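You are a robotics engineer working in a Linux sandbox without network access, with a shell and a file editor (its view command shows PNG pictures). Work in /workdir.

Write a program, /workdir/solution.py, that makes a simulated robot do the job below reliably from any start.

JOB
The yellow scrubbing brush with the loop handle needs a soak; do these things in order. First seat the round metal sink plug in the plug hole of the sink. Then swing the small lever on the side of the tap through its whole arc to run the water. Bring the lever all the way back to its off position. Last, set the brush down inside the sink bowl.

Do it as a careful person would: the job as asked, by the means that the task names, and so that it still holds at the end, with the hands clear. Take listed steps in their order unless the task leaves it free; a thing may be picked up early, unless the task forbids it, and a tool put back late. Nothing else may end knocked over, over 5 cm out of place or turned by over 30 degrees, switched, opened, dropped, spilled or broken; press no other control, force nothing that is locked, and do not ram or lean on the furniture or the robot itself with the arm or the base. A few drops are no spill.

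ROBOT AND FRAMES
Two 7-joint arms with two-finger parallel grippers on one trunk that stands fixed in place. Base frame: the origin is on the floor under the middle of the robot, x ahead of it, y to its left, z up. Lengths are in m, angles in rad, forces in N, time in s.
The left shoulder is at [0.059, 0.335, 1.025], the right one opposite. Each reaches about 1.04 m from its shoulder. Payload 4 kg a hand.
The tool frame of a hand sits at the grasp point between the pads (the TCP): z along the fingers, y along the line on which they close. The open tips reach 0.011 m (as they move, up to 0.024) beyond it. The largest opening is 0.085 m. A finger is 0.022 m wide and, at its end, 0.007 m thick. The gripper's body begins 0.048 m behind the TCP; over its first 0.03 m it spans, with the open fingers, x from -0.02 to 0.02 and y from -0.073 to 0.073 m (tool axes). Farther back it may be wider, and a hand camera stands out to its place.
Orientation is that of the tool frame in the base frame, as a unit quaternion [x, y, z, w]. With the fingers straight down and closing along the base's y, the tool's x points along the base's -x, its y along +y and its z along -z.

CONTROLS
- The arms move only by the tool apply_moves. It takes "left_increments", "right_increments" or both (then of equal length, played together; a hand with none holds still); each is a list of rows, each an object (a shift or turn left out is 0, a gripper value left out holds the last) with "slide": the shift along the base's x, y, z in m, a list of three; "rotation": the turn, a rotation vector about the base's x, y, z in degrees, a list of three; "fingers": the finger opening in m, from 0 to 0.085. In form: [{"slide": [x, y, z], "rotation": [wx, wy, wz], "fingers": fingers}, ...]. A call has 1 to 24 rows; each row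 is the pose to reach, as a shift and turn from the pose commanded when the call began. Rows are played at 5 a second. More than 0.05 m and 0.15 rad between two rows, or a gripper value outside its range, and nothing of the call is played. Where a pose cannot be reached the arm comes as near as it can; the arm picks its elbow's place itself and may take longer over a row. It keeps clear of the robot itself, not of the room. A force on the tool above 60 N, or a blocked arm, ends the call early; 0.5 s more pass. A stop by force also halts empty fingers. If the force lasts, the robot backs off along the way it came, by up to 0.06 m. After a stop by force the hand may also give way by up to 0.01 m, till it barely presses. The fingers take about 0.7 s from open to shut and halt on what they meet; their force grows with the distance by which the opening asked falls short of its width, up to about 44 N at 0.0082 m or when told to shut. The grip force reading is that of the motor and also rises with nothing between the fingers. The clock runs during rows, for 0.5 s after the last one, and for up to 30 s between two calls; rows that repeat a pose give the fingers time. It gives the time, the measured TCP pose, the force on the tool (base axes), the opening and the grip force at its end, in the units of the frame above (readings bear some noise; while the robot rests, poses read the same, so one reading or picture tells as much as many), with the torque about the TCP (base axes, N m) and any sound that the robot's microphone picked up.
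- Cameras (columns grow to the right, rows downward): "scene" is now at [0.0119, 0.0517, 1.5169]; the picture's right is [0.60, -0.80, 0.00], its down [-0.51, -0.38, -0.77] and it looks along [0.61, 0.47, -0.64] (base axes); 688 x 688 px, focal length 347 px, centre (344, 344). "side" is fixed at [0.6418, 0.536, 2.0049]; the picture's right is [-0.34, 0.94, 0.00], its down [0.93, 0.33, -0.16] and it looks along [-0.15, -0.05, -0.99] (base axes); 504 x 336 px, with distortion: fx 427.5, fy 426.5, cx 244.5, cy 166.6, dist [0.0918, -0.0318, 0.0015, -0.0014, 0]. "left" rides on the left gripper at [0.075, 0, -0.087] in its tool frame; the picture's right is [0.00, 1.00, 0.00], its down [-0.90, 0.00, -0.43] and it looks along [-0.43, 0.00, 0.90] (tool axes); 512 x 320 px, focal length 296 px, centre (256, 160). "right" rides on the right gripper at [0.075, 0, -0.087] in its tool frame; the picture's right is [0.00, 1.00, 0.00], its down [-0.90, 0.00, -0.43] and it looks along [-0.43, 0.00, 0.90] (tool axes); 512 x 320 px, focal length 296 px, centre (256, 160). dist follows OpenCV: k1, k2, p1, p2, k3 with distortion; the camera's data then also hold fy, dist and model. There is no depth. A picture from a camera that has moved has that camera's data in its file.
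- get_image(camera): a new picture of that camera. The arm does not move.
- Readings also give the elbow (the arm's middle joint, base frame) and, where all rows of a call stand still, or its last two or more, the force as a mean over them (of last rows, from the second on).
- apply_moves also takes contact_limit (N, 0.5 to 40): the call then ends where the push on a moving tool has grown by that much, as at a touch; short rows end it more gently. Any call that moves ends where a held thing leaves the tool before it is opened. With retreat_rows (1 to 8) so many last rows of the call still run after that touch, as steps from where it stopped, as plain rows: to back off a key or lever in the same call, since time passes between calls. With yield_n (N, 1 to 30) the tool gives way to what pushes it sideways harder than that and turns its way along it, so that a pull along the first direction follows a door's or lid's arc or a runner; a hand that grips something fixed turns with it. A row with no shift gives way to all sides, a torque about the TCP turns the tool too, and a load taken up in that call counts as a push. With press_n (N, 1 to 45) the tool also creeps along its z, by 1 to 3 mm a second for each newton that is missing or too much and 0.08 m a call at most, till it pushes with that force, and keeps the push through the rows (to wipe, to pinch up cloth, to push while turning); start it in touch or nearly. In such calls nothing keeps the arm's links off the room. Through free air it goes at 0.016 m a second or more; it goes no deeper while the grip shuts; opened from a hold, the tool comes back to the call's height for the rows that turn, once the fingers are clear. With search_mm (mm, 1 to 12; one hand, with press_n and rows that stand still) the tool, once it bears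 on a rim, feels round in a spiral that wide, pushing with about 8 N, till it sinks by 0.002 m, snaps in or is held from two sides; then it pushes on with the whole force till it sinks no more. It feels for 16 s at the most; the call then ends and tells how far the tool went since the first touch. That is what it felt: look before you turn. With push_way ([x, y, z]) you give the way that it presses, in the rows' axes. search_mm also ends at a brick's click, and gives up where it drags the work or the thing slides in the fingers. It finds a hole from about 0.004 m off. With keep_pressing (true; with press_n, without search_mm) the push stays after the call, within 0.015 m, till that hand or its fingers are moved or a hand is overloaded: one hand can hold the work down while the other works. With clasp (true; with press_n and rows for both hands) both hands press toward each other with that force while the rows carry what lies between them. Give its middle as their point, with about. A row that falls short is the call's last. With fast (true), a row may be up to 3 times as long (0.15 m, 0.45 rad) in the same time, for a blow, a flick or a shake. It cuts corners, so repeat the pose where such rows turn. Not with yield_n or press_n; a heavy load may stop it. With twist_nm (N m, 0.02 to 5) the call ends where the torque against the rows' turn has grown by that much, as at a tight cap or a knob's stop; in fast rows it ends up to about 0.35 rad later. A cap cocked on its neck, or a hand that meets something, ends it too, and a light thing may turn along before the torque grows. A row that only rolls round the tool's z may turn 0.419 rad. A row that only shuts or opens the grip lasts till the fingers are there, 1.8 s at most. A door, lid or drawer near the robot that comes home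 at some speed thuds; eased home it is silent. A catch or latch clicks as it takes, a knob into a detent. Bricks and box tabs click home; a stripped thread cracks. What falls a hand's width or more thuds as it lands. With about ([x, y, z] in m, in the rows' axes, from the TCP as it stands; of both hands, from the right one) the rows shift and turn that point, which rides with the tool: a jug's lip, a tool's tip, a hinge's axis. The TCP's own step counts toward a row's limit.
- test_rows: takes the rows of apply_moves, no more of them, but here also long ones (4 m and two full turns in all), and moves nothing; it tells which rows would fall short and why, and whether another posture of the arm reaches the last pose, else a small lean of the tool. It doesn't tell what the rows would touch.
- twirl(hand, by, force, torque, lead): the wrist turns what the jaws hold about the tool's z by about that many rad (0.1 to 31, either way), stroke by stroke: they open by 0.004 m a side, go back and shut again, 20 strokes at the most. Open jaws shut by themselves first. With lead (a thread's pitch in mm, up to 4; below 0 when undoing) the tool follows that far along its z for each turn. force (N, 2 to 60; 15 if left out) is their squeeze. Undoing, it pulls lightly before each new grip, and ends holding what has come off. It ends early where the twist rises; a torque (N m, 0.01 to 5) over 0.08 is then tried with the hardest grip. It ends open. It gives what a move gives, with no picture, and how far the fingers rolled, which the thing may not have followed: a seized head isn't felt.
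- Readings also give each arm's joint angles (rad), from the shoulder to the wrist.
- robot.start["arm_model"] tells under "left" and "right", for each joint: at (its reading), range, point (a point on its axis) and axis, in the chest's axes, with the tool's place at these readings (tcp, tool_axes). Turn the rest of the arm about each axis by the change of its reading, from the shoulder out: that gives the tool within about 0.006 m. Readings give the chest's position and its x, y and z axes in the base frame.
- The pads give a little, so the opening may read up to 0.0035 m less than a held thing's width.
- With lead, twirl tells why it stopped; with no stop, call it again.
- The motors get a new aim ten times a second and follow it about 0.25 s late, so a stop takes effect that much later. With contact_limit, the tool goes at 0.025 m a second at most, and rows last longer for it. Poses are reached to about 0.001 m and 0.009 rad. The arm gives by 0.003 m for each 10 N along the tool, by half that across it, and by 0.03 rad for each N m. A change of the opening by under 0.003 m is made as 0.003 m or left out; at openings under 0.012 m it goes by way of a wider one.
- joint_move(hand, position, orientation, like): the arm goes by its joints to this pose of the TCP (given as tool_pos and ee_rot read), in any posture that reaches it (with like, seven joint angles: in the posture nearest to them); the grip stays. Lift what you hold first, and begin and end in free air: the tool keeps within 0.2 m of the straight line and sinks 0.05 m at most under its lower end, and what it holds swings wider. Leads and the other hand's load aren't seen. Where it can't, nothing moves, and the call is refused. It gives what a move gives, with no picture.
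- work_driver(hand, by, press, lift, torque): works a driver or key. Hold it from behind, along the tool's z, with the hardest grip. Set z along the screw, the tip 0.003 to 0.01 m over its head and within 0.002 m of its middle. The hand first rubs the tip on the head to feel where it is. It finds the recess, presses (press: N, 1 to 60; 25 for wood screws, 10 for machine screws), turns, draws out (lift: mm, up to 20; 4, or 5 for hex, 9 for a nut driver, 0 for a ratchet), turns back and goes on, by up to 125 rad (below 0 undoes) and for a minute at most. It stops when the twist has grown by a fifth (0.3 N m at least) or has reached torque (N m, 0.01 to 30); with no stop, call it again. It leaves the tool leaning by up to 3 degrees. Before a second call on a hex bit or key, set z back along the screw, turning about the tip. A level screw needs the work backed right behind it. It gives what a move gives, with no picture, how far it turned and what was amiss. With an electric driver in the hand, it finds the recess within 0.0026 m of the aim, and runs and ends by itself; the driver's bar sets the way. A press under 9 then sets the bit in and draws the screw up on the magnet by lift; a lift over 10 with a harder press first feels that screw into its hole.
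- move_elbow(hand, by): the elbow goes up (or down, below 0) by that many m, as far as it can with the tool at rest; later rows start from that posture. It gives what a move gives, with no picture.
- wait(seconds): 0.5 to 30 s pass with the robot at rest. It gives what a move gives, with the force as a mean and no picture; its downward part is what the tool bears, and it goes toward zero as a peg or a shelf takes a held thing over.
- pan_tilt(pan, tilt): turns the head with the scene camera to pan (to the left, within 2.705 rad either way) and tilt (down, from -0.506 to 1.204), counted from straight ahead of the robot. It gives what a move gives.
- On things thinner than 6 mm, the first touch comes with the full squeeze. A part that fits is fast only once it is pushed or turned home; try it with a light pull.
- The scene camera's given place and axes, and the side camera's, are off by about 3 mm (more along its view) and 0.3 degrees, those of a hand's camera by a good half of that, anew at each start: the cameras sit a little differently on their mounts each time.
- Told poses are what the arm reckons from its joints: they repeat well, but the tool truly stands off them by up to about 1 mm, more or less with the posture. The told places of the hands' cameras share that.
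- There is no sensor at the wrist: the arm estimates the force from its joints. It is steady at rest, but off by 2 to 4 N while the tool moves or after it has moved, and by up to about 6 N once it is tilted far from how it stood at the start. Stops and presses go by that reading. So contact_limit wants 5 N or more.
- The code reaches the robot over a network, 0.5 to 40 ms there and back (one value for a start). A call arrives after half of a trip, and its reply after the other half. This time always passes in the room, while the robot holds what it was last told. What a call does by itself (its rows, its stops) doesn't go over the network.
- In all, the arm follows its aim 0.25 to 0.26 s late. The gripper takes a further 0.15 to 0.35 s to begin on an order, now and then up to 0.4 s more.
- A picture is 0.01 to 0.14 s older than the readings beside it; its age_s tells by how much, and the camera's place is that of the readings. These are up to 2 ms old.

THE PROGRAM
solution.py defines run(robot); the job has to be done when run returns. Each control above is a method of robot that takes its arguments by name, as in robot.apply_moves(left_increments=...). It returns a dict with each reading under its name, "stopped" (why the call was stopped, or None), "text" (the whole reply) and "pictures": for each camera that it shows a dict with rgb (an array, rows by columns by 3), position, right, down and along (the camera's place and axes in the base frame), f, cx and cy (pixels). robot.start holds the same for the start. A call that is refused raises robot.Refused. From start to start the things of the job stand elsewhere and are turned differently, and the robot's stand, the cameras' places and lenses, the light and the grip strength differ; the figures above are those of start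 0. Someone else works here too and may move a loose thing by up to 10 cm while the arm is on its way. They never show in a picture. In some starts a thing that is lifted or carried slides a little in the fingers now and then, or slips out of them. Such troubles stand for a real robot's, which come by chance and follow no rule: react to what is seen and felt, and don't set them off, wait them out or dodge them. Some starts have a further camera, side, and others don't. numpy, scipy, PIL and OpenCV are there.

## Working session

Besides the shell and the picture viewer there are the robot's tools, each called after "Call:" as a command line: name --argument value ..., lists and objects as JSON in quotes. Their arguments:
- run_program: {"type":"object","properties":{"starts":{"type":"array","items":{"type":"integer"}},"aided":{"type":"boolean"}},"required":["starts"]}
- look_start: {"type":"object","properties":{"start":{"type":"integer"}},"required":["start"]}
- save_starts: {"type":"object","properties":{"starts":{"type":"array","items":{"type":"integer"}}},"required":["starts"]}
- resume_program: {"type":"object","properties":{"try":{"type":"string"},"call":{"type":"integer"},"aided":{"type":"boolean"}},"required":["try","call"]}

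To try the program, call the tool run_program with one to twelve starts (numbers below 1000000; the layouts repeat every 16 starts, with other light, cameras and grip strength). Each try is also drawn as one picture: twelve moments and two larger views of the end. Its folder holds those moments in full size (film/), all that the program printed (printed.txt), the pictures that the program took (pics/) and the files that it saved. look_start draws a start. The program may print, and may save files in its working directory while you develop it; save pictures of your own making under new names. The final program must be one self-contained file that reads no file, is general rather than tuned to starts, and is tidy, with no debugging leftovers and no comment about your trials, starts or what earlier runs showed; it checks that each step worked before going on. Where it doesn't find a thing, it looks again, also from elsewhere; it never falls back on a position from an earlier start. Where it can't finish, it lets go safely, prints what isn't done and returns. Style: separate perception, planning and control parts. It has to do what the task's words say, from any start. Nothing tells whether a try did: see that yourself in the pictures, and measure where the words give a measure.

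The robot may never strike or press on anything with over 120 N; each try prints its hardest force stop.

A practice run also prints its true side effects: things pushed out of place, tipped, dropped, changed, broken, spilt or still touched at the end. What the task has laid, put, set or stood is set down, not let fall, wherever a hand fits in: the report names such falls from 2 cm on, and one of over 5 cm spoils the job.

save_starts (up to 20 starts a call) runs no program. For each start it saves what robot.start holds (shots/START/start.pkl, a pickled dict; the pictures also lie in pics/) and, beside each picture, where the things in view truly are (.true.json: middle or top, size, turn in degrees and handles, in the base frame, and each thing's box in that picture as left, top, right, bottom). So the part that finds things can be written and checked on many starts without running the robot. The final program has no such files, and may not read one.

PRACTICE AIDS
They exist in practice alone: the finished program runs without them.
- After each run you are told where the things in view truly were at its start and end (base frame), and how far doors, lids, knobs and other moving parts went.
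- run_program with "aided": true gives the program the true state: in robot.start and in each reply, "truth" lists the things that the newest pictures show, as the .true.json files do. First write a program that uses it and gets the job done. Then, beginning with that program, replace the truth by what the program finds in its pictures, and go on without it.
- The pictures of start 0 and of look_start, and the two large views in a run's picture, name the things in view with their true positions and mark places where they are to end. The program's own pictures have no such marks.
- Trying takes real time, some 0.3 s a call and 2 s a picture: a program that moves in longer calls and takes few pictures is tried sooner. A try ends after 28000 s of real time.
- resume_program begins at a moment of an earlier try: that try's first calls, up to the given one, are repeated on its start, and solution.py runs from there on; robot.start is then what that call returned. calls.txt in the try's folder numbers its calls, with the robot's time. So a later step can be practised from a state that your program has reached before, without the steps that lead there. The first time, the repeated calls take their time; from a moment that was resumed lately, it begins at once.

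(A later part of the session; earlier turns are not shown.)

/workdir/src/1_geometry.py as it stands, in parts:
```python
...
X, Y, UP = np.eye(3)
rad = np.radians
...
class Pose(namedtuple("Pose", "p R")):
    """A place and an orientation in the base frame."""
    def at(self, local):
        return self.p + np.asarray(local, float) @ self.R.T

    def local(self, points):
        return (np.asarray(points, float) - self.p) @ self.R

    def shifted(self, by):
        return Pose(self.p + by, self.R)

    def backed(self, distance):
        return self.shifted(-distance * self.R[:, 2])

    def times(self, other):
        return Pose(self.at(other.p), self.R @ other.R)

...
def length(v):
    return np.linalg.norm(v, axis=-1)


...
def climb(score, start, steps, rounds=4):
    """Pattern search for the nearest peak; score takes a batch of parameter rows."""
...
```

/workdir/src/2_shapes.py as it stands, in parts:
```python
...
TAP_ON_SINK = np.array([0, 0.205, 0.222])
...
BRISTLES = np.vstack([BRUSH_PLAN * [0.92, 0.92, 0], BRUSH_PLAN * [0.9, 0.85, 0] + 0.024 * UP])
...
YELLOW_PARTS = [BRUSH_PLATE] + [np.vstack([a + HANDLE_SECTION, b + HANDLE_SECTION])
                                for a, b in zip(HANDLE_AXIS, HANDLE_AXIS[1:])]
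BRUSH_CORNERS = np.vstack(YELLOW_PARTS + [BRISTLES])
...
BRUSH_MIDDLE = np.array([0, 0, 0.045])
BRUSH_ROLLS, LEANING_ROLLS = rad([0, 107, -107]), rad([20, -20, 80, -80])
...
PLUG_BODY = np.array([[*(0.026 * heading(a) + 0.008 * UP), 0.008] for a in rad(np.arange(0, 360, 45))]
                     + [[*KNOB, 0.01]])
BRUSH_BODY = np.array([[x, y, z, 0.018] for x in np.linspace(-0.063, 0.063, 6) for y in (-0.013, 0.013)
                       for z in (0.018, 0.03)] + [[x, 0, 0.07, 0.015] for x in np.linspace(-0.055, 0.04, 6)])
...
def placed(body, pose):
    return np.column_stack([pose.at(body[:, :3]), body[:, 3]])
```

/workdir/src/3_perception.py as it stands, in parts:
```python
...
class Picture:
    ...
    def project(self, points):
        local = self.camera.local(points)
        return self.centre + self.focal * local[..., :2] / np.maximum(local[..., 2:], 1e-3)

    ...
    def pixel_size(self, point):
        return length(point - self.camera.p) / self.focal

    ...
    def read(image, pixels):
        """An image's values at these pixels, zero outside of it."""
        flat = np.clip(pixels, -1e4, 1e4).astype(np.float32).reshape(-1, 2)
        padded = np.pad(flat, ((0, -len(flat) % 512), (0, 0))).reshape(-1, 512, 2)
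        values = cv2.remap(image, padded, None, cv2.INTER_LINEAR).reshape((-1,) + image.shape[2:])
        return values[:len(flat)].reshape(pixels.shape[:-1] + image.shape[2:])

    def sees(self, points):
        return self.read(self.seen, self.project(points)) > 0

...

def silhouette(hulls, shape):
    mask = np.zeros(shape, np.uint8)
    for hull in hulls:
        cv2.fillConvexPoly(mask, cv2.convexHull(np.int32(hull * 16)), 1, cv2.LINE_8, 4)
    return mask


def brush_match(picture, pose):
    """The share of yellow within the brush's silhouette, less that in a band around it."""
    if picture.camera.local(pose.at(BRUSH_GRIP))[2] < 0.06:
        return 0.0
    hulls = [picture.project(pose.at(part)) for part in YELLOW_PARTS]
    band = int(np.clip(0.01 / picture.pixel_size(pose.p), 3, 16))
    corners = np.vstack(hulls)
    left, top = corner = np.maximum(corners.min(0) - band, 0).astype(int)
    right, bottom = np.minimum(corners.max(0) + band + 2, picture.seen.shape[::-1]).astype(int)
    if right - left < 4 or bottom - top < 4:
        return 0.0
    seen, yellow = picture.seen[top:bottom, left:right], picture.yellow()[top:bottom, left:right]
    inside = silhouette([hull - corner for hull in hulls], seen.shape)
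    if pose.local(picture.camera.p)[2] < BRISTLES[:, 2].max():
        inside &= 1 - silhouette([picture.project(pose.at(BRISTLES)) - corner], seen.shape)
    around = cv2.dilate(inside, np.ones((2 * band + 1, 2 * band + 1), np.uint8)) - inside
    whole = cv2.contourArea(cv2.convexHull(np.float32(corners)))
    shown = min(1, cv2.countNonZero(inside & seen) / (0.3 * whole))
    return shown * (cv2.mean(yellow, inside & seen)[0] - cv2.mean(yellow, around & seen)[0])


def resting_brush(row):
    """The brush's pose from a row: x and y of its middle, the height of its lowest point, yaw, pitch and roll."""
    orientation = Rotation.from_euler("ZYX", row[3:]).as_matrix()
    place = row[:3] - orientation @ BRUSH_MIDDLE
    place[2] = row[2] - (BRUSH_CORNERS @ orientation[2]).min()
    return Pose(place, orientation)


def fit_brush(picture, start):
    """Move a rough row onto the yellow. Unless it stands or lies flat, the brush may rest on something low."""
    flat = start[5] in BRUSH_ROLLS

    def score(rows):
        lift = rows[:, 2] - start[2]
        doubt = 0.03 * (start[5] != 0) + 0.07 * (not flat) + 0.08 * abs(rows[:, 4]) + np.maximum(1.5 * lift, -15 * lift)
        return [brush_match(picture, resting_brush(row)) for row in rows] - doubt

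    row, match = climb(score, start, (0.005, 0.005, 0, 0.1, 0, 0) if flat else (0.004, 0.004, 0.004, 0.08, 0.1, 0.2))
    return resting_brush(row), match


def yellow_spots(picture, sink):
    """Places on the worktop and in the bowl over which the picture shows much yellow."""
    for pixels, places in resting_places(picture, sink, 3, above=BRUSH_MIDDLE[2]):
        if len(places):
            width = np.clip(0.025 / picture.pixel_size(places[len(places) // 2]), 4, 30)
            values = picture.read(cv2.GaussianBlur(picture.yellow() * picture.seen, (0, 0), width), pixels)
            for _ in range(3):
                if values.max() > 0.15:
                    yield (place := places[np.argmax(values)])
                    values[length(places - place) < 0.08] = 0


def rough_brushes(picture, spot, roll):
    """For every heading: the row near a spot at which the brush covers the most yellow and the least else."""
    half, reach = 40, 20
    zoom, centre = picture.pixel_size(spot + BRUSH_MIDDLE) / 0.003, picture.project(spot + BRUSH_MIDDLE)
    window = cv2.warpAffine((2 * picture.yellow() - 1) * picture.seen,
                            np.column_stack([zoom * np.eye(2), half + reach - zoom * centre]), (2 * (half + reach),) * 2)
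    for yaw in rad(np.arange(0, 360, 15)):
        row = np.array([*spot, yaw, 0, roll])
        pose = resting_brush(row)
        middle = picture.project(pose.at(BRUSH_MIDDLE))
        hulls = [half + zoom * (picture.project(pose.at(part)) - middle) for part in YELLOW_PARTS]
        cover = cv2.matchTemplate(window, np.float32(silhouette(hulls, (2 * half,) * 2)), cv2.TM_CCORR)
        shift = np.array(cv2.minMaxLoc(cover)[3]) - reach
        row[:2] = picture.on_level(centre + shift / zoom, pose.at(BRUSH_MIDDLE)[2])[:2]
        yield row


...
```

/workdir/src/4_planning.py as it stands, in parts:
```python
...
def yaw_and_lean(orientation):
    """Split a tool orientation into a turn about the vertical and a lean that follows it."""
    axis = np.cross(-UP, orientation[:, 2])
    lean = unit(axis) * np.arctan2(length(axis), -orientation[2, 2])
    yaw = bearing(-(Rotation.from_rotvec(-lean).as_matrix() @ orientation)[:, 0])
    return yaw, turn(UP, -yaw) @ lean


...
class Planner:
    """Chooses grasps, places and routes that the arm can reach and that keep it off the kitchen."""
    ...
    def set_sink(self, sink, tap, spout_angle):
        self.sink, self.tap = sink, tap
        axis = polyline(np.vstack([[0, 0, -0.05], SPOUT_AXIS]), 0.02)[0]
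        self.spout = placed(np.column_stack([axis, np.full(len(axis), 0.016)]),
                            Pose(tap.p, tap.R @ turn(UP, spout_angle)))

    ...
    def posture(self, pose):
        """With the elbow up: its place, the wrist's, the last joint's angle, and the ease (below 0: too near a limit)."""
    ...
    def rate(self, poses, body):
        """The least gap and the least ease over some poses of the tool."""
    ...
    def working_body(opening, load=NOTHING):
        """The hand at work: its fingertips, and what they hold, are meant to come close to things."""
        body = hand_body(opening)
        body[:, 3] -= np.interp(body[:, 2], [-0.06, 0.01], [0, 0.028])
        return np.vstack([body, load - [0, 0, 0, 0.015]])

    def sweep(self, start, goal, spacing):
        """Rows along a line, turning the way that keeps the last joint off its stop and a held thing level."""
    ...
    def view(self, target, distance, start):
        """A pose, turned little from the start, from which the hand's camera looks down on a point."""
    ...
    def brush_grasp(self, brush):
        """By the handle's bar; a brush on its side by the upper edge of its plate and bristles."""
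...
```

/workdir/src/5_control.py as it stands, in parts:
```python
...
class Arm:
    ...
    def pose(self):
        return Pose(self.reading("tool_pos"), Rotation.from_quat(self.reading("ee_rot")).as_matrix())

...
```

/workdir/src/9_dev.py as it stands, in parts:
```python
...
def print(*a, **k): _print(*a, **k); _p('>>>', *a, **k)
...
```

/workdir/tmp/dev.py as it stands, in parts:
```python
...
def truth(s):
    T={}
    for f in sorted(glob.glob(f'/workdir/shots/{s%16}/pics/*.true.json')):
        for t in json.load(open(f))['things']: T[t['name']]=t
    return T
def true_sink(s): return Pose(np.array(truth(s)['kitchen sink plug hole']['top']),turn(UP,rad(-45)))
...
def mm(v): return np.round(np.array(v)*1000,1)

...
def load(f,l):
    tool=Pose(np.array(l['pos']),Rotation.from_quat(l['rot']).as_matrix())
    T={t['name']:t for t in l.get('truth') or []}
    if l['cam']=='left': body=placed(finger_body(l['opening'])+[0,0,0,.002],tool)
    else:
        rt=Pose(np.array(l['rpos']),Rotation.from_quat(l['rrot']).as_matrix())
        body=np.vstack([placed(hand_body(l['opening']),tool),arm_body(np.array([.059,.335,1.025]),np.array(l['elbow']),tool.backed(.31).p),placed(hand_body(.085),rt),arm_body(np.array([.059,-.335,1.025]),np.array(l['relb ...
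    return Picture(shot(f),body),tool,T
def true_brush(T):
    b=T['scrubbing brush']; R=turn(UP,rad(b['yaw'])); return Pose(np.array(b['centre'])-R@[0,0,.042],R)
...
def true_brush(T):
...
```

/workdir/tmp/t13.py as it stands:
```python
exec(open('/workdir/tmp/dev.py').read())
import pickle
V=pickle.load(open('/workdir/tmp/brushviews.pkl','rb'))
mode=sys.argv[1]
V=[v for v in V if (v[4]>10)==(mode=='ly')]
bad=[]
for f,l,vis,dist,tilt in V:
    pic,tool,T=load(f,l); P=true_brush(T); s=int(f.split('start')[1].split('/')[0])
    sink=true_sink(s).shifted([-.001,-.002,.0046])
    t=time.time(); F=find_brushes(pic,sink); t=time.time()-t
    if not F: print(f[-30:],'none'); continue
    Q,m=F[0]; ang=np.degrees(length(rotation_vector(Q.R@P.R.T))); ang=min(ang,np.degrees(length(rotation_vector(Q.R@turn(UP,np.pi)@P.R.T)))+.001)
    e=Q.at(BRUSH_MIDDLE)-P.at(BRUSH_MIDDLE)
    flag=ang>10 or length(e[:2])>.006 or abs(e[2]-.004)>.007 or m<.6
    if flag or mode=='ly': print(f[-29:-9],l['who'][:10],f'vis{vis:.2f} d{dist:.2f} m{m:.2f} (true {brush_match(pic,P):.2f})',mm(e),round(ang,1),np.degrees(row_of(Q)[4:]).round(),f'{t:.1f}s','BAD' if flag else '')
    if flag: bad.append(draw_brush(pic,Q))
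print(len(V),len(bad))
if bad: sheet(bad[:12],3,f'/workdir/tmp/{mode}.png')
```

View /workdir/tmp/fp0.png

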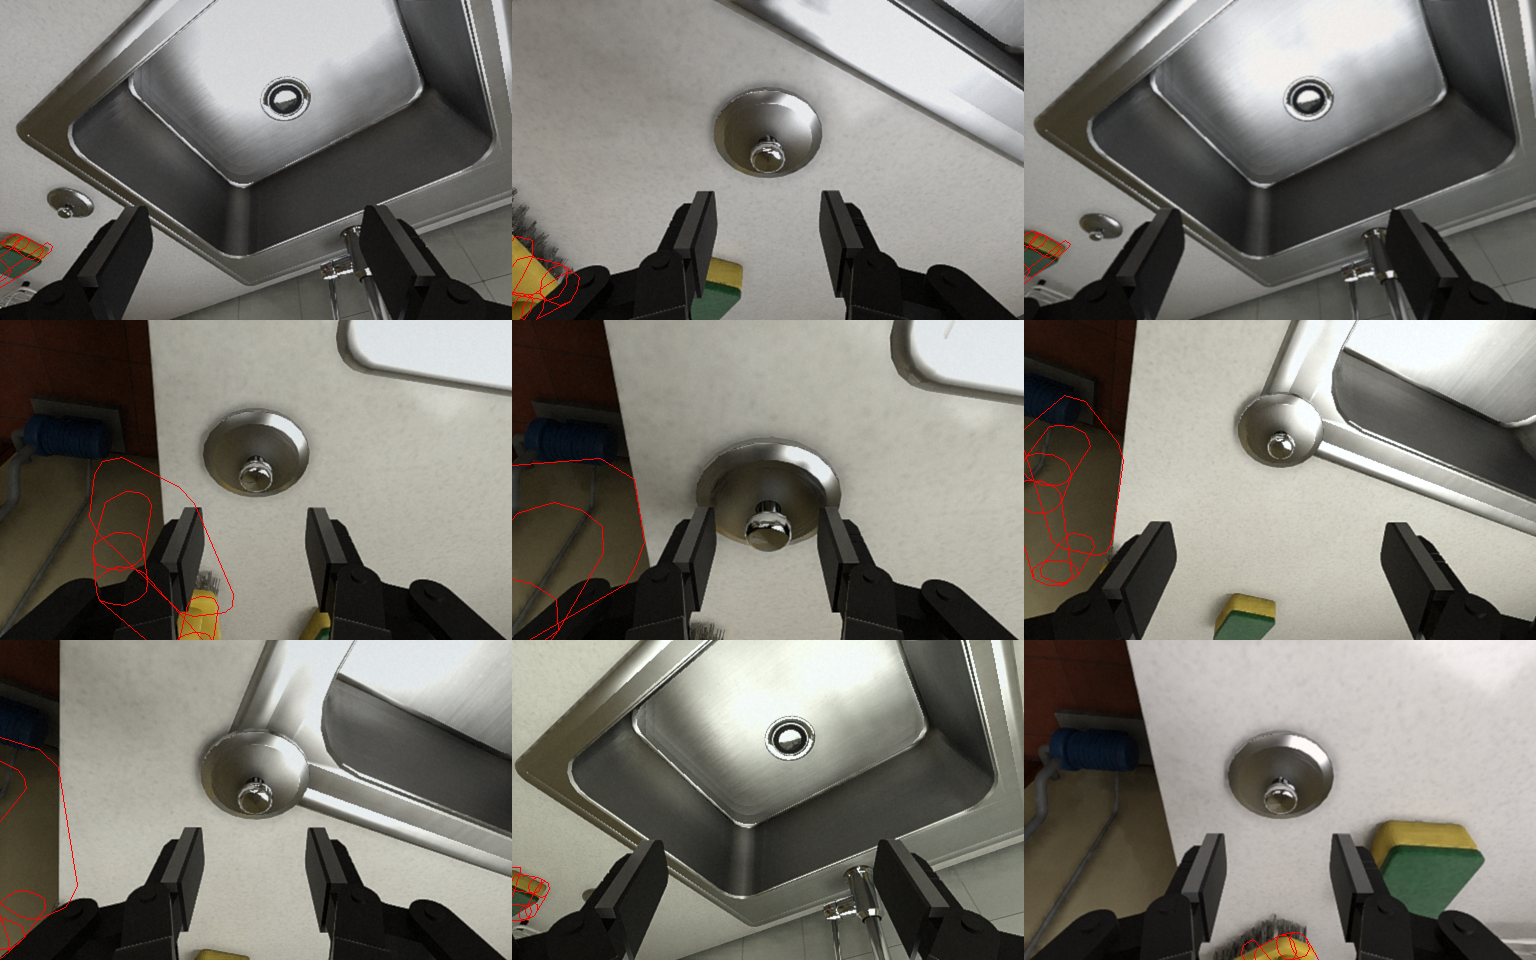

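```bash
cd /workdir && python3 - <<'E'
p='src/3_perception.py'; s=open(p).read()
s=s.replace('''    whole = cv2.contourArea(cv2.convexHull(np.float32(corners)))
    shown = min(1, cv2.countNonZero(inside & seen) / (0.3 * whole))
    return shown * (''','''    shown = picture.sees(pose.at(BRUSH_BODY[:, :3])).mean()
    return min(1, shown / 0.7) * (''')
s=s.replace('''    """The share of yellow within the brush's silhouette, less that in a band around it."""''','''    """The share of yellow within the brush's silhouette, less that in a band around it; lower if little of it is in view."""''')
open(p,'w').write(s)
E
(python3 tmp/t14.py 0 > tmp/o1.txt &  python3 tmp/t14.py 1 > tmp/o2.txt; wait); cat tmp/o1.txt tmp/o2.txt; (python3 tmp/t13.py ly > tmp/o1.txt &  python3 tmp/t13.py st > tmp/o2.txt; wait); grep -h -e BAD -e '^[0-9]* [0-9]*$' -e still tmp/o1.txt tmp/o2.txt
```

```text
/008_start3/pics/014_left approach<pic vis0.05 m0.43 e0.049 ang171 [ -7. -20.] WRONG
009_start10/pics/006_left measure_sink vis0.00 m0.39 e0.238 ang121 [   0. -107.] WRONG
009_start12/pics/014_left approach<pic vis0.03 m0.76 e0.091 ang175 [-14. -74.] WRONG
009_start12/pics/029_left approach<pic vis0.00 m0.49 e0.193 ang180 [0. 0.] WRONG
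009_start12/pics/032_left approach<pic vis0.00 m0.44 e0.193 ang3 [0. 0.] WRONG
010_start15/pics/014_left approach<pic vis0.00 m0.37 e0.121 ang163 [   0. -107.] WRONG
/008_start2/pics/006_left measure_sink vis0.00 m0.36 e0.142 ang27 [0. 0.] WRONG
/008_start2/pics/014_left approach<pic vis0.12 m0.61 e0.065 ang123 [ -1. -76.] WRONG
/008_start4/pics/011_left approach<pic vis0.06 m0.80 e0.030 ang178 [   0. -107.] WRONG
/008_start6/pics/011_left approach<pic vis0.00 m0.48 e0.171 ang3 [0. 0.] WRONG
009_start11/pics/029_left approach<pic vis0.00 m0.94 e0.110 ang108 [  0. 107.] WRONG
009_start11/pics/033_left approach<pic vis0.00 m0.35 e0.260 ang2 [0. 0.] WRONG
009_start11/pics/063_left approach<pic vis0.07 m0.55 e0.101 ang144 [   0. -107.] WRONG
009_start11/pics/065_left try_view<sea vis0.02 m0.48 e0.182 ang103 [0. 0.] WRONG
009_start11/pics/083_left put_brush<pl vis0.21 m0.41 e0.048 ang123 [  0. 107.] WRONG
/009_start7/pics/006_left measure_sink vis0.00 m0.38 e0.177 ang178 [  0. 107.] WRONG
/009_start9/pics/011_left approach<pic vis0.40 m0.72 e0.015 ang15 [0. 0.] WRONG
/009_start9/pics/032_left approach<pic vis0.05 m0.42 e0.039 ang161 [0. 0.] WRONG
009_start9/pics/103_scene search<pick_ vis1.00 m0.65 e0.010 ang176 [0. 0.] 
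009_start12/pics/122 still_ther vis0.49 d0.14 m0.74 (true 0.76) [-0.4  0.8 -0.8] 0.8 [  0. 107.] 2.8s 
/009_start9/pics/082 try_view<s vis0.53 d0.29 m0.51 (true 0.59) [ 0.2 -2.9  5.5] 3.6 [ 4. 79.] 1.8s BAD
/009_start9/pics/108 try_view<s vis1.00 d0.32 m0.65 (true 0.61) [-6.1 -5.4  4.7] 2.7 [ 0. 76.] 2.4s BAD
43 2
/008_start1/pics/011 approach<p vis0.92 d0.34 m0.93 (true 0.93) [-6.7  4.7  4.6] 0.7 [0. 0.] 0.8s BAD
/008_start2/pics/011 approach<p vis0.47 d0.33 m0.82 (true 0.63) [ 3.9 21.7  4.6] 6.2 [0. 0.] 0.9s BAD
/008_start5/pics/087 approach<p vis0.55 d0.23 m0.68 (true 0.69) [-2.   2.5  9.8] 49.7 [ -4. -47.] 3.5s BAD
009_start11/pics/086 try_view<s vis0.66 d0.24 m0.80 (true 0.55) [-5.7  8.2  4.6] 1.1 [0. 0.] 0.9s BAD
009_start12/pics/011 approach<p vis0.83 d0.37 m0.67 (true 0.64) [-6.   4.7  4.6] 0.9 [0. 0.] 2.3s BAD
009_start12/pics/064 approach<p vis1.00 d0.20 m0.94 (true 0.75) [ 2.  -6.2  4.6] 0.9 [0. 0.] 1.1s BAD
/009_start9/pics/067 approach<p vis0.53 d0.19 m0.80 (true 0.64) [-6.9  3.8  4.6] 0.7 [0. 0.] 1.0s BAD
90 7
```

```bash
cd /workdir && python3 - <<'E'
p='src/3_perception.py'; s=open(p).read()
a=s.index("def brush_match"); b=s.index("def resting_brush")
s=s[:a]+'''def brush_match(picture, pose):
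    """The share of yellow within the brush's silhouette, less that in a band around it; lower if little is in view."""
    if picture.camera.local(pose.at(BRUSH_CORNERS))[:, 2].min() < 0.04:
        return 0.0
    pixel = picture.pixel_size(pose.at(BRUSH_MIDDLE))
    zoom, band = min(1, pixel / 0.001), int(np.clip(0.01 / pixel, 3, 10))
    hulls = [zoom * picture.project(pose.at(part)) for part in YELLOW_PARTS + [BRISTLES]]
    corner = np.floor(np.vstack(hulls).min(0)) - band
    size = np.minimum(np.vstack(hulls).max(0) - corner + band + 2, 400).astype(int)
    *hulls, bristles = [hull - corner for hull in hulls]
    inside = silhouette(hulls, size[::-1])
    area = cv2.countNonZero(inside)
    if pose.local(picture.camera.p)[2] < BRISTLES[:, 2].max():
        inside &= 1 - silhouette([bristles], size[::-1])
    around = cv2.dilate(inside, np.ones((2 * band + 1, 2 * band + 1), np.uint8)) - inside
    seen, yellow = (window(image, zoom, corner, size) for image in (picture.seen, picture.yellow()))
    shown = cv2.countNonZero(inside & seen) / max(area, 1)
    return min(1, shown / 0.55) * (cv2.mean(yellow, inside & seen)[0] - cv2.mean(yellow, around & seen)[0])


'''+s[b:]
s=s.replace('''def silhouette(hulls, shape):''','''def window(image, zoom, corner, size):
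    """A part of a scaled image, zero beyond its border."""
    return cv2.warpAffine(image, np.column_stack([zoom * np.eye(2), -corner]), (int(size[0]), int(size[1])))


def silhouette(hulls, shape):''')
s=s.replace('''    window = cv2.warpAffine((2 * picture.yellow() - 1) * picture.seen,
                            np.column_stack([zoom * np.eye(2), half + reach - zoom * centre]), (2 * (half + reach),) * 2)
''','''    evidence = window((2 * picture.yellow() - 1) * picture.seen, zoom, zoom * centre - half - reach,
                      [2 * (half + reach)] * 2)
''').replace("cv2.matchTemplate(window,","cv2.matchTemplate(evidence,")
open(p,'w').write(s)
E
(python3 tmp/t14.py 0 > tmp/o1.txt &  python3 tmp/t14.py 1 > tmp/o2.txt; wait); cat tmp/o1.txt tmp/o2.txt; (python3 tmp/t13.py ly > tmp/o1.txt &  python3 tmp/t13.py st > tmp/o2.txt; wait); grep -h -e BAD -e '^[0-9]* [0-9]*$' -e still tmp/o1.txt tmp/o2.txt
```

```text
/008_start1/pics/014_left approach<pic vis0.03 m0.70 e0.009 ang163 [-10. -83.] WRONG
/008_start3/pics/006_left measure_sink vis0.00 m0.51 e0.165 ang170 [  -0. -107.] WRONG
/008_start3/pics/014_left approach<pic vis0.05 m0.42 e0.027 ang104 [  14. -103.] WRONG
/008_start5/pics/006_left measure_sink vis0.00 m0.50 e0.232 ang111 [  0. 107.] WRONG
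009_start12/pics/014_left approach<pic vis0.03 m0.39 e0.150 ang25 [0. 0.] WRONG
009_start12/pics/029_left approach<pic vis0.00 m0.49 e0.192 ang180 [0. 0.] WRONG
009_start12/pics/032_left approach<pic vis0.00 m0.41 e0.194 ang172 [0. 0.] WRONG
/009_start8/pics/006_left measure_sink vis0.00 m0.42 e0.220 ang117 [  0. 107.] WRONG
/009_start8/pics/074_left put_brush<pl vis0.19 m0.62 e0.033 ang108 [0. 0.] WRONG
010_start13/pics/014_left approach<pic vis0.10 m0.47 e0.036 ang154 [  0. 107.] WRONG
/008_start2/pics/006_left measure_sink vis0.00 m0.51 e0.184 ang136 [  0. 107.] WRONG
/008_start2/pics/014_left approach<pic vis0.12 m0.42 e0.074 ang111 [0. 0.] WRONG
/008_start4/pics/011_left approach<pic vis0.06 m0.59 e0.035 ang11 [0. 0.] WRONG
/008_start6/pics/011_left approach<pic vis0.00 m0.48 e0.171 ang3 [0. 0.] WRONG
009_start11/pics/006_left measure_sink vis0.00 m0.38 e0.224 ang144 [   0. -107.] WRONG
009_start11/pics/033_left approach<pic vis0.00 m0.56 e0.221 ang152 [  0. 107.] WRONG
009_start11/pics/065_left try_view<sea vis0.02 m0.52 e0.184 ang77 [0. 0.] WRONG
/009_start9/pics/032_left approach<pic vis0.05 m0.45 e0.039 ang107 [  0. 107.] WRONG
009_start9/pics/103_scene search<pick_ vis1.00 m0.65 e0.010 ang176 [0. 0.] 
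009_start12/pics/122 still_ther vis0.49 d0.14 m0.62 (true 0.62) [-0.4  1.4 -0.8] 0.8 [  0. 107.] 3.7s 
/009_start9/pics/082 try_view<s vis0.53 d0.29 m0.56 (true 0.63) [-0.3  0.1  0.5] 4.8 [-4. 79.] 3.1s BAD
/009_start9/pics/108 try_view<s vis1.00 d0.32 m0.64 (true 0.61) [-5.6 -6.4  4.7] 4.7 [-1. 74.] 3.0s BAD
43 2
/008_start1/pics/011 approach<p vis0.92 d0.34 m0.93 (true 0.93) [-6.8  5.   4.6] 1.4 [0. 0.] 1.0s BAD
009_start11/pics/086 try_view<s vis0.66 d0.24 m0.91 (true 0.76) [-4.4  8.2  4.6] 1.0 [0. 0.] 1.3s BAD
009_start12/pics/011 approach<p vis0.83 d0.37 m0.59 (true 0.65) [-13.3  11.    4.6] 0.5 [0. 0.] 2.9s BAD
009_start12/pics/064 approach<p vis1.00 d0.20 m0.93 (true 0.78) [ 1.6 -6.5  4.6] 0.9 [0. 0.] 1.1s BAD
/009_start9/pics/067 approach<p vis0.53 d0.19 m0.77 (true 0.70) [-14.4  11.7   4.6] 1.4 [0. 0.] 1.2s BAD
90 5
```

```bash
cd /workdir && python3 - <<'E'
p='src/3_perception.py'; s=open(p).read()
s=s.replace('''def brush_match(picture, pose):
    """The share of yellow within the brush's silhouette, less that in a band around it; lower if little is in view."""''','''def brush_match(picture, pose, enough=0.3):
    """The share of yellow within the brush's silhouette, less that around it; lower unless enough of it is in view."""''')
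s=s.replace("min(1, shown / 0.55)","min(1, shown / enough)")
a=s.index("def fit_brush"); b=s.index("def yellow_spots")
s=s[:a]+'''def fit_brush(picture, start):
    """Move a rough row onto the yellow. Unless it stands or lies flat, the brush may rest on something low."""
    flat = start[5] in BRUSH_ROLLS

    def rating(row, enough):
        lift = row[2] - start[2]
        doubt = 0.03 * (start[5] != 0) + 0.07 * (not flat) + 0.08 * abs(row[4]) + max(1.5 * lift, -15 * lift)
        return brush_match(picture, resting_brush(row), enough) - doubt

    steps = (0.005, 0.005, 0, 0.1, 0, 0) if flat else (0.004, 0.004, 0.004, 0.08, 0.1, 0.2)
    best, _ = climb(lambda rows: [rating(row, 0.3) for row in rows], start, steps)
    return resting_brush(best), rating(best, 0.55)


'''+s[b:]
open(p,'w').write(s)
E
(python3 tmp/t14.py 0 > tmp/o1.txt &  python3 tmp/t14.py 1 > tmp/o2.txt; wait); cat tmp/o1.txt tmp/o2.txt; (python3 tmp/t13.py ly > tmp/o1.txt &  python3 tmp/t13.py st > tmp/o2.txt; wait); grep -h -e BAD -e '^[0-9]* [0-9]*$' -e still tmp/o1.txt tmp/o2.txt
```

```text
/008_start3/pics/006_left measure_sink vis0.00 m0.40 e0.161 ang165 [   0. -107.] WRONG
/008_start3/pics/014_left approach<pic vis0.05 m0.37 e0.036 ang37 [0. 0.] WRONG
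/008_start5/pics/006_left measure_sink vis0.00 m0.47 e0.232 ang109 [   0. -107.] WRONG
009_start12/pics/014_left approach<pic vis0.03 m0.35 e0.140 ang10 [0. 0.] WRONG
009_start12/pics/029_left approach<pic vis0.00 m0.49 e0.192 ang180 [0. 0.] WRONG
/009_start8/pics/006_left measure_sink vis0.00 m0.41 e0.211 ang113 [   0. -107.] WRONG
010_start13/pics/014_left approach<pic vis0.10 m0.38 e0.044 ang144 [  0. 107.] WRONG
/008_start2/pics/006_left measure_sink vis0.00 m0.50 e0.182 ang137 [  0. 107.] WRONG
/008_start2/pics/014_left approach<pic vis0.12 m0.41 e0.061 ang117 [0. 0.] WRONG
/008_start4/pics/011_left approach<pic vis0.06 m0.51 e0.033 ang170 [0. 0.] WRONG
/008_start6/pics/011_left approach<pic vis0.00 m0.48 e0.171 ang3 [0. 0.] WRONG
009_start11/pics/006_left measure_sink vis0.00 m0.38 e0.219 ang144 [   0. -107.] WRONG
009_start11/pics/033_left approach<pic vis0.00 m0.53 e0.211 ang114 [   0. -107.] WRONG
009_start11/pics/065_left try_view<sea vis0.02 m0.51 e0.184 ang76 [0. 0.] WRONG
/009_start9/pics/029_left approach<pic vis0.33 m0.61 e0.038 ang51 [0. 0.] WRONG
/009_start9/pics/032_left approach<pic vis0.05 m0.41 e0.004 ang163 [0. 0.] WRONG
009_start9/pics/103_scene search<pick_ vis1.00 m0.65 e0.010 ang176 [0. 0.] 
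009_start12/pics/122 still_ther vis0.49 d0.14 m0.62 (true 0.81) [-1.3  1.  -0.8] 0.8 [  0. 107.] 3.4s 
/009_start9/pics/082 try_view<s vis0.53 d0.29 m0.53 (true 0.83) [ 0.7 -2.4  2.8] 0.6 [ 0. 79.] 3.2s BAD
/009_start9/pics/108 try_view<s vis1.00 d0.32 m0.64 (true 0.61) [-5.6 -6.4  4.7] 4.7 [-1. 74.] 2.9s BAD
43 2
/008_start1/pics/011 approach<p vis0.92 d0.34 m0.93 (true 0.93) [-6.8  5.   4.6] 1.4 [0. 0.] 1.1s BAD
009_start11/pics/086 try_view<s vis0.66 d0.24 m0.90 (true 0.79) [-4.4  7.5  4.6] 1.0 [0. 0.] 1.4s BAD
009_start12/pics/011 approach<p vis0.83 d0.37 m0.59 (true 0.65) [-13.3  11.    4.6] 0.5 [0. 0.] 3.1s BAD
009_start12/pics/064 approach<p vis1.00 d0.20 m0.93 (true 0.78) [ 1.6 -6.5  4.6] 0.9 [0. 0.] 1.2s BAD
90 4
```

```bash
cd /workdir && tail -n 6 runs/009_start10/dev.txt | cut -c1-220; tail -n 8 runs/009_start9/dev.txt | cut -c1-220; cat > tmp/t15.py <<'E'
exec(open('/workdir/tmp/dev.py').read())
def planner(s):
    P=Planner(np.array([.059,.335,1.025])); sink=true_sink(s); P.set_sink(sink,Pose(sink.at(TAP_ON_SINK),sink.R),rad(20)); return P
if __name__=='__main__':
    L=json.load(open('/workdir/runs/009_start10/log.json')); l=L[-1]
    start=Pose(np.array(l['pos']),Rotation.from_quat(l['rot']).as_matrix())
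    P=planner(10); brush=true_brush(truth(10)); P.things['plug']=placed(PLUG_BODY,P.sink)
    g=P.brush_grasp(brush); goal=brush.times(g.hold).backed(.14); P.things['brush']=placed(BRUSH_BODY,brush)
    body=P.working_body(.085)
    print(start.p,np.degrees(yaw_and_lean(start.R)[0]),goal.p,np.degrees(yaw_and_lean(goal.R)[0]),np.degrees(yaw_and_lean(goal.R)[1]),P.rate([start],body),P.rate([goal],body))
    for rise in (0,.1):
        top=goal.p[2]+rise; stops=[start,start.shifted((top-start.p[2])*UP),goal.shifted(rise*UP),goal]
        for a,b in zip(stops,stops[1:]):
            for r in P.sweep(a,b,.045)[::2]:
                e,w,roll,ease=P.posture(r); print(mm(r.p),round(np.degrees(yaw_and_lean(r.R)[0])),'span %.2f roll %.2f ease %.2f gap %.3f'%(length(w-P.shoulder),roll,ease,P.rate([r],body)[0]))
            print()
E
python3 tmp/t15.py
```

```text
  [45] t60.6 release<put_plug<seat_plug [0.3947, 0.7637, 0.7732] F[-0.3, 1.7, 0.6] op0.0455 q[-1.0, 0.8, 0.0, 1.7, -0.5, 0.5, -1.9] e1.3211  
  [46] t61.9 put_plug [0.3786, 0.7609, 0.8304] F[0.4, 0.7, -1.1] op0.0455 q[-1.0, 0.7, 0.1, 1.7, -0.4, 0.6, -1.9] e1.3549  
  [47] pic 14 left put_plug<seat_plug
>>> Plug pressed in 0.5 mm off centre; it holds under a light pull.
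>>> Not done: set the brush in the bowl (no clear route).
  [48] t65.4 go<step_aside<let_go [0.1055, 0.6614, 1.2243] F[1.1, 1.2, -0.4] op0.0851 q[-1.0, 0.1, 0.5, 1.2, -0.0, 1.9, -2.4] e1.4441  
  [86] t139.2 go<try_view<search [0.3964, 0.3418, 1.1739] F[0.3, -1.0, 0.1] op0.0852 q[-0.1, 0.3, -0.2, 1.2, 0.1, 2.0, 0.3] e1.43  
  [87] t143.3 go<try_view<search [0.5334, 0.1905, 1.1491] F[0.2, 0.9, 1.6] op0.0852 q[0.1, 0.4, -0.6, 1.2, 0.6, 1.6, 1.7] e1.4192  
  [88] pic 29 left try_view<search<pick_up
    find_brushes others [0.62, 0.62, 0.62, 0.57]    = find_brushes [0.5983, 0.2688, 0.9101] ypr[138.0, 0.0, 0.0] m=0.63 ERR [0.3, 0.8, 4.1] yaw 133.0 tilt 78 (0.6s)
>>> Not done: set the brush in the bowl (no clear route).
  [89] t150.0 go<step_aside<let_go [0.3881, 0.3505, 1.1752] F[1.6, -0.2, 1.1] op0.0852 q[-0.1, 0.2, -0.2, 1.2, 0.1, 2.0, 0.2] e1.4329  
  [90] t154.3 go<step_aside<let_go [0.2434, 0.5104, 1.2006] F[0.6, -0.3, 0.9] op0.0852 q[-0.6, -0.1, 0.3, 1.4, -0.1, 1.8, -1.0] e1.4439  
  [91] t158.4 go<step_aside<let_go [0.1052, 0.662, 1.2255] F[0.1, -0.3, 1.0] op0.0852 q[-0.9, 0.1, 0.6, 1.2, -0.0, 1.9, -2.4] e1.444  
[0.3786 0.7609 0.8304] 10.064592288492248 [0.62911356 0.05986225 1.10731502] 33.00000000000001 [ 3.64546985e-15 -3.20000000e+01  0.00000000e+00] (np.float64(0.06687357241212835), np.float64(0.7307214087226968)) (np.float64(0.13954433871484676), np.float64(0.4624236110762283))
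[378.6 760.9 870. ] 10 span 0.50 roll -2.07 ease 0.78 gap 0.072
[378.6 760.9 949.1] 10 span 0.53 roll -2.15 ease 0.70 gap 0.064
[ 378.6  760.9 1028.2] 10 span 0.56 roll -2.21 ease 0.64 gap 0.048
[ 378.6  760.9 1107.3] 10 span 0.61 roll -2.26 ease 0.52 gap 0.049

[ 383.4  747.4 1107.3] 4 span 0.61 roll -2.15 ease 0.51 gap 0.044
[ 393.1  720.5 1107.3] -9 span 0.60 roll -1.95 ease 0.47 gap 0.037
[ 402.7  693.5 1107.3] -22 span 0.60 roll -1.75 ease 0.43 gap 0.018
[ 412.3  666.5 1107.3] -35 span 0.61 roll -1.57 ease 0.37 gap 0.002
[ 422.   639.6 1107.3] -48 span 0.61 roll -1.40 ease 0.31 gap 0.015
[ 431.6  612.6 1107.3] -61 span 0.62 roll -1.24 ease 0.25 gap 0.034
[ 441.2  585.6 1107.3] -74 span 0.62 roll -1.09 ease 0.19 gap 0.021
[ 450.9  558.7 1107.3] -87 span 0.63 roll -0.94 ease 0.12 gap 0.023
[ 460.5  531.7 1107.3] -100 span 0.64 roll -0.80 ease 0.06 gap 0.050
[ 470.1  504.8 1107.3] -113 span 0.65 roll -0.67 ease 0.00 gap 0.086
[ 479.8  477.8 1107.3] -126 span 0.66 roll -0.53 ease -0.05 gap 0.127
[ 489.4  450.8 1107.3] -139 span 0.67 roll -0.40 ease -0.11 gap 0.176
[ 499.   423.9 1107.3] -152 span 0.68 roll -0.26 ease -0.16 gap 0.205
[ 508.7  396.9 1107.3] -165 span 0.68 roll -0.11 ease -0.21 gap 0.202
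[ 518.3  369.9 1107.3] -178 span 0.69 roll 0.04 ease -0.25 gap 0.200
[ 527.9  343.  1107.3] 169 span 0.70 roll 0.20 ease -0.29 gap 0.198
[ 537.6  316.  1107.3] 156 span 0.71 roll 0.36 ease -0.31 gap 0.197
[ 547.2  289.  1107.3] 143 span 0.71 roll 0.53 ease -0.31 gap 0.171
[ 556.9  262.1 1107.3] 130 span 0.71 roll 0.70 ease -0.30 gap 0.152
[ 566.5  235.1 1107.3] 117 span 0.71 roll 0.87 ease -0.26 gap 0.139
[ 576.1  208.2 1107.3] 104 span 0.71 roll 1.03 ease -0.19 gap 0.135
[ 585.8  181.2 1107.3] 91 span 0.71 roll 1.18 ease -0.10 gap 0.139
[ 595.4  154.2 1107.3] 78 span 0.70 roll 1.32 ease 0.00 gap 0.140
[ 605.   127.3 1107.3] 65 span 0.69 roll 1.46 ease 0.12 gap 0.128
[ 614.7  100.3 1107.3] 52 span 0.68 roll 1.60 ease 0.25 gap 0.125
[ 624.3   73.3 1107.3] 39 span 0.67 roll 1.75 ease 0.39 gap 0.133

[ 629.1   59.9 1107.3] 33 span 0.66 roll 1.84 ease 0.46 gap 0.140

[378.6 760.9 872.3] 10 span 0.50 roll -2.07 ease 0.78 gap 0.072
[378.6 760.9 956. ] 10 span 0.53 roll -2.15 ease 0.70 gap 0.061
[ 378.6  760.9 1039.8] 10 span 0.57 roll -2.21 ease 0.64 gap 0.048
[ 378.6  760.9 1123.6] 10 span 0.62 roll -2.27 ease 0.47 gap 0.051
[ 378.6  760.9 1207.3] 10 span 0.68 roll -2.32 ease 0.18 gap 0.073

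[ 383.4  747.4 1207.3] 4 span 0.67 roll -2.23 ease 0.17 gap 0.071
[ 393.1  720.5 1207.3] -9 span 0.67 roll -2.03 ease 0.14 gap 0.056
[ 402.7  693.5 1207.3] -22 span 0.67 roll -1.85 ease 0.10 gap 0.033
[ 412.3  666.5 1207.3] -35 span 0.67 roll -1.67 ease 0.04 gap 0.026
[ 422.   639.6 1207.3] -48 span 0.68 roll -1.51 ease -0.02 gap 0.044
[ 431.6  612.6 1207.3] -61 span 0.68 roll -1.35 ease -0.08 gap 0.065
[ 441.2  585.6 1207.3] -74 span 0.69 roll -1.20 ease -0.15 gap 0.051
[ 450.9  558.7 1207.3] -87 span 0.69 roll -1.06 ease -0.22 gap 0.054
[ 460.5  531.7 1207.3] -100 span 0.70 roll -0.92 ease -0.29 gap 0.075
[ 470.1  504.8 1207.3] -113 span 0.71 roll -0.78 ease -0.37 gap 0.111
[ 479.8  477.8 1207.3] -126 span 0.72 roll -0.64 ease -0.45 gap 0.155
[ 489.4  450.8 1207.3] -139 span 0.73 roll -0.50 ease -0.55 gap 0.191
[ 499.   423.9 1207.3] -152 span 0.73 roll -0.36 ease -0.70 gap 0.176
[ 508.7  396.9 1207.3] -165 span 0.74 roll -0.17 ease -0.76 gap 0.172
[ 518.3  369.9 1207.3] -178 span 0.75 roll 0.05 ease -0.77 gap 0.173
[ 527.9  343.  1207.3] 169 span 0.76 roll 0.28 ease -0.76 gap 0.176
[ 537.6  316.  1207.3] 156 span 0.76 roll 0.50 ease -0.74 gap 0.179
[ 547.2  289.  1207.3] 143 span 0.77 roll 0.72 ease -0.71 gap 0.183
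[ 556.9  262.1 1207.3] 130 span 0.77 roll 0.92 ease -0.67 gap 0.187
[ 566.5  235.1 1207.3] 117 span 0.77 roll 1.11 ease -0.61 gap 0.192
[ 576.1  208.2 1207.3] 104 span 0.77 roll 1.29 ease -0.56 gap 0.198
[ 585.8  181.2 1207.3] 91 span 0.76 roll 1.46 ease -0.51 gap 0.203
[ 595.4  154.2 1207.3] 78 span 0.75 roll 1.63 ease -0.45 gap 0.209
[ 605.   127.3 1207.3] 65 span 0.75 roll 1.78 ease -0.36 gap 0.213
[ 614.7  100.3 1207.3] 52 span 0.74 roll 1.94 ease -0.26 gap 0.217
[ 624.3   73.3 1207.3] 39 span 0.73 roll 1.98 ease -0.15 gap 0.229

[ 629.1   59.9 1174. ] 33 span 0.70 roll 1.96 ease 0.10 gap 0.201
[ 629.1   59.9 1107.3] 33 span 0.66 roll 1.84 ease 0.46 gap 0.140
```

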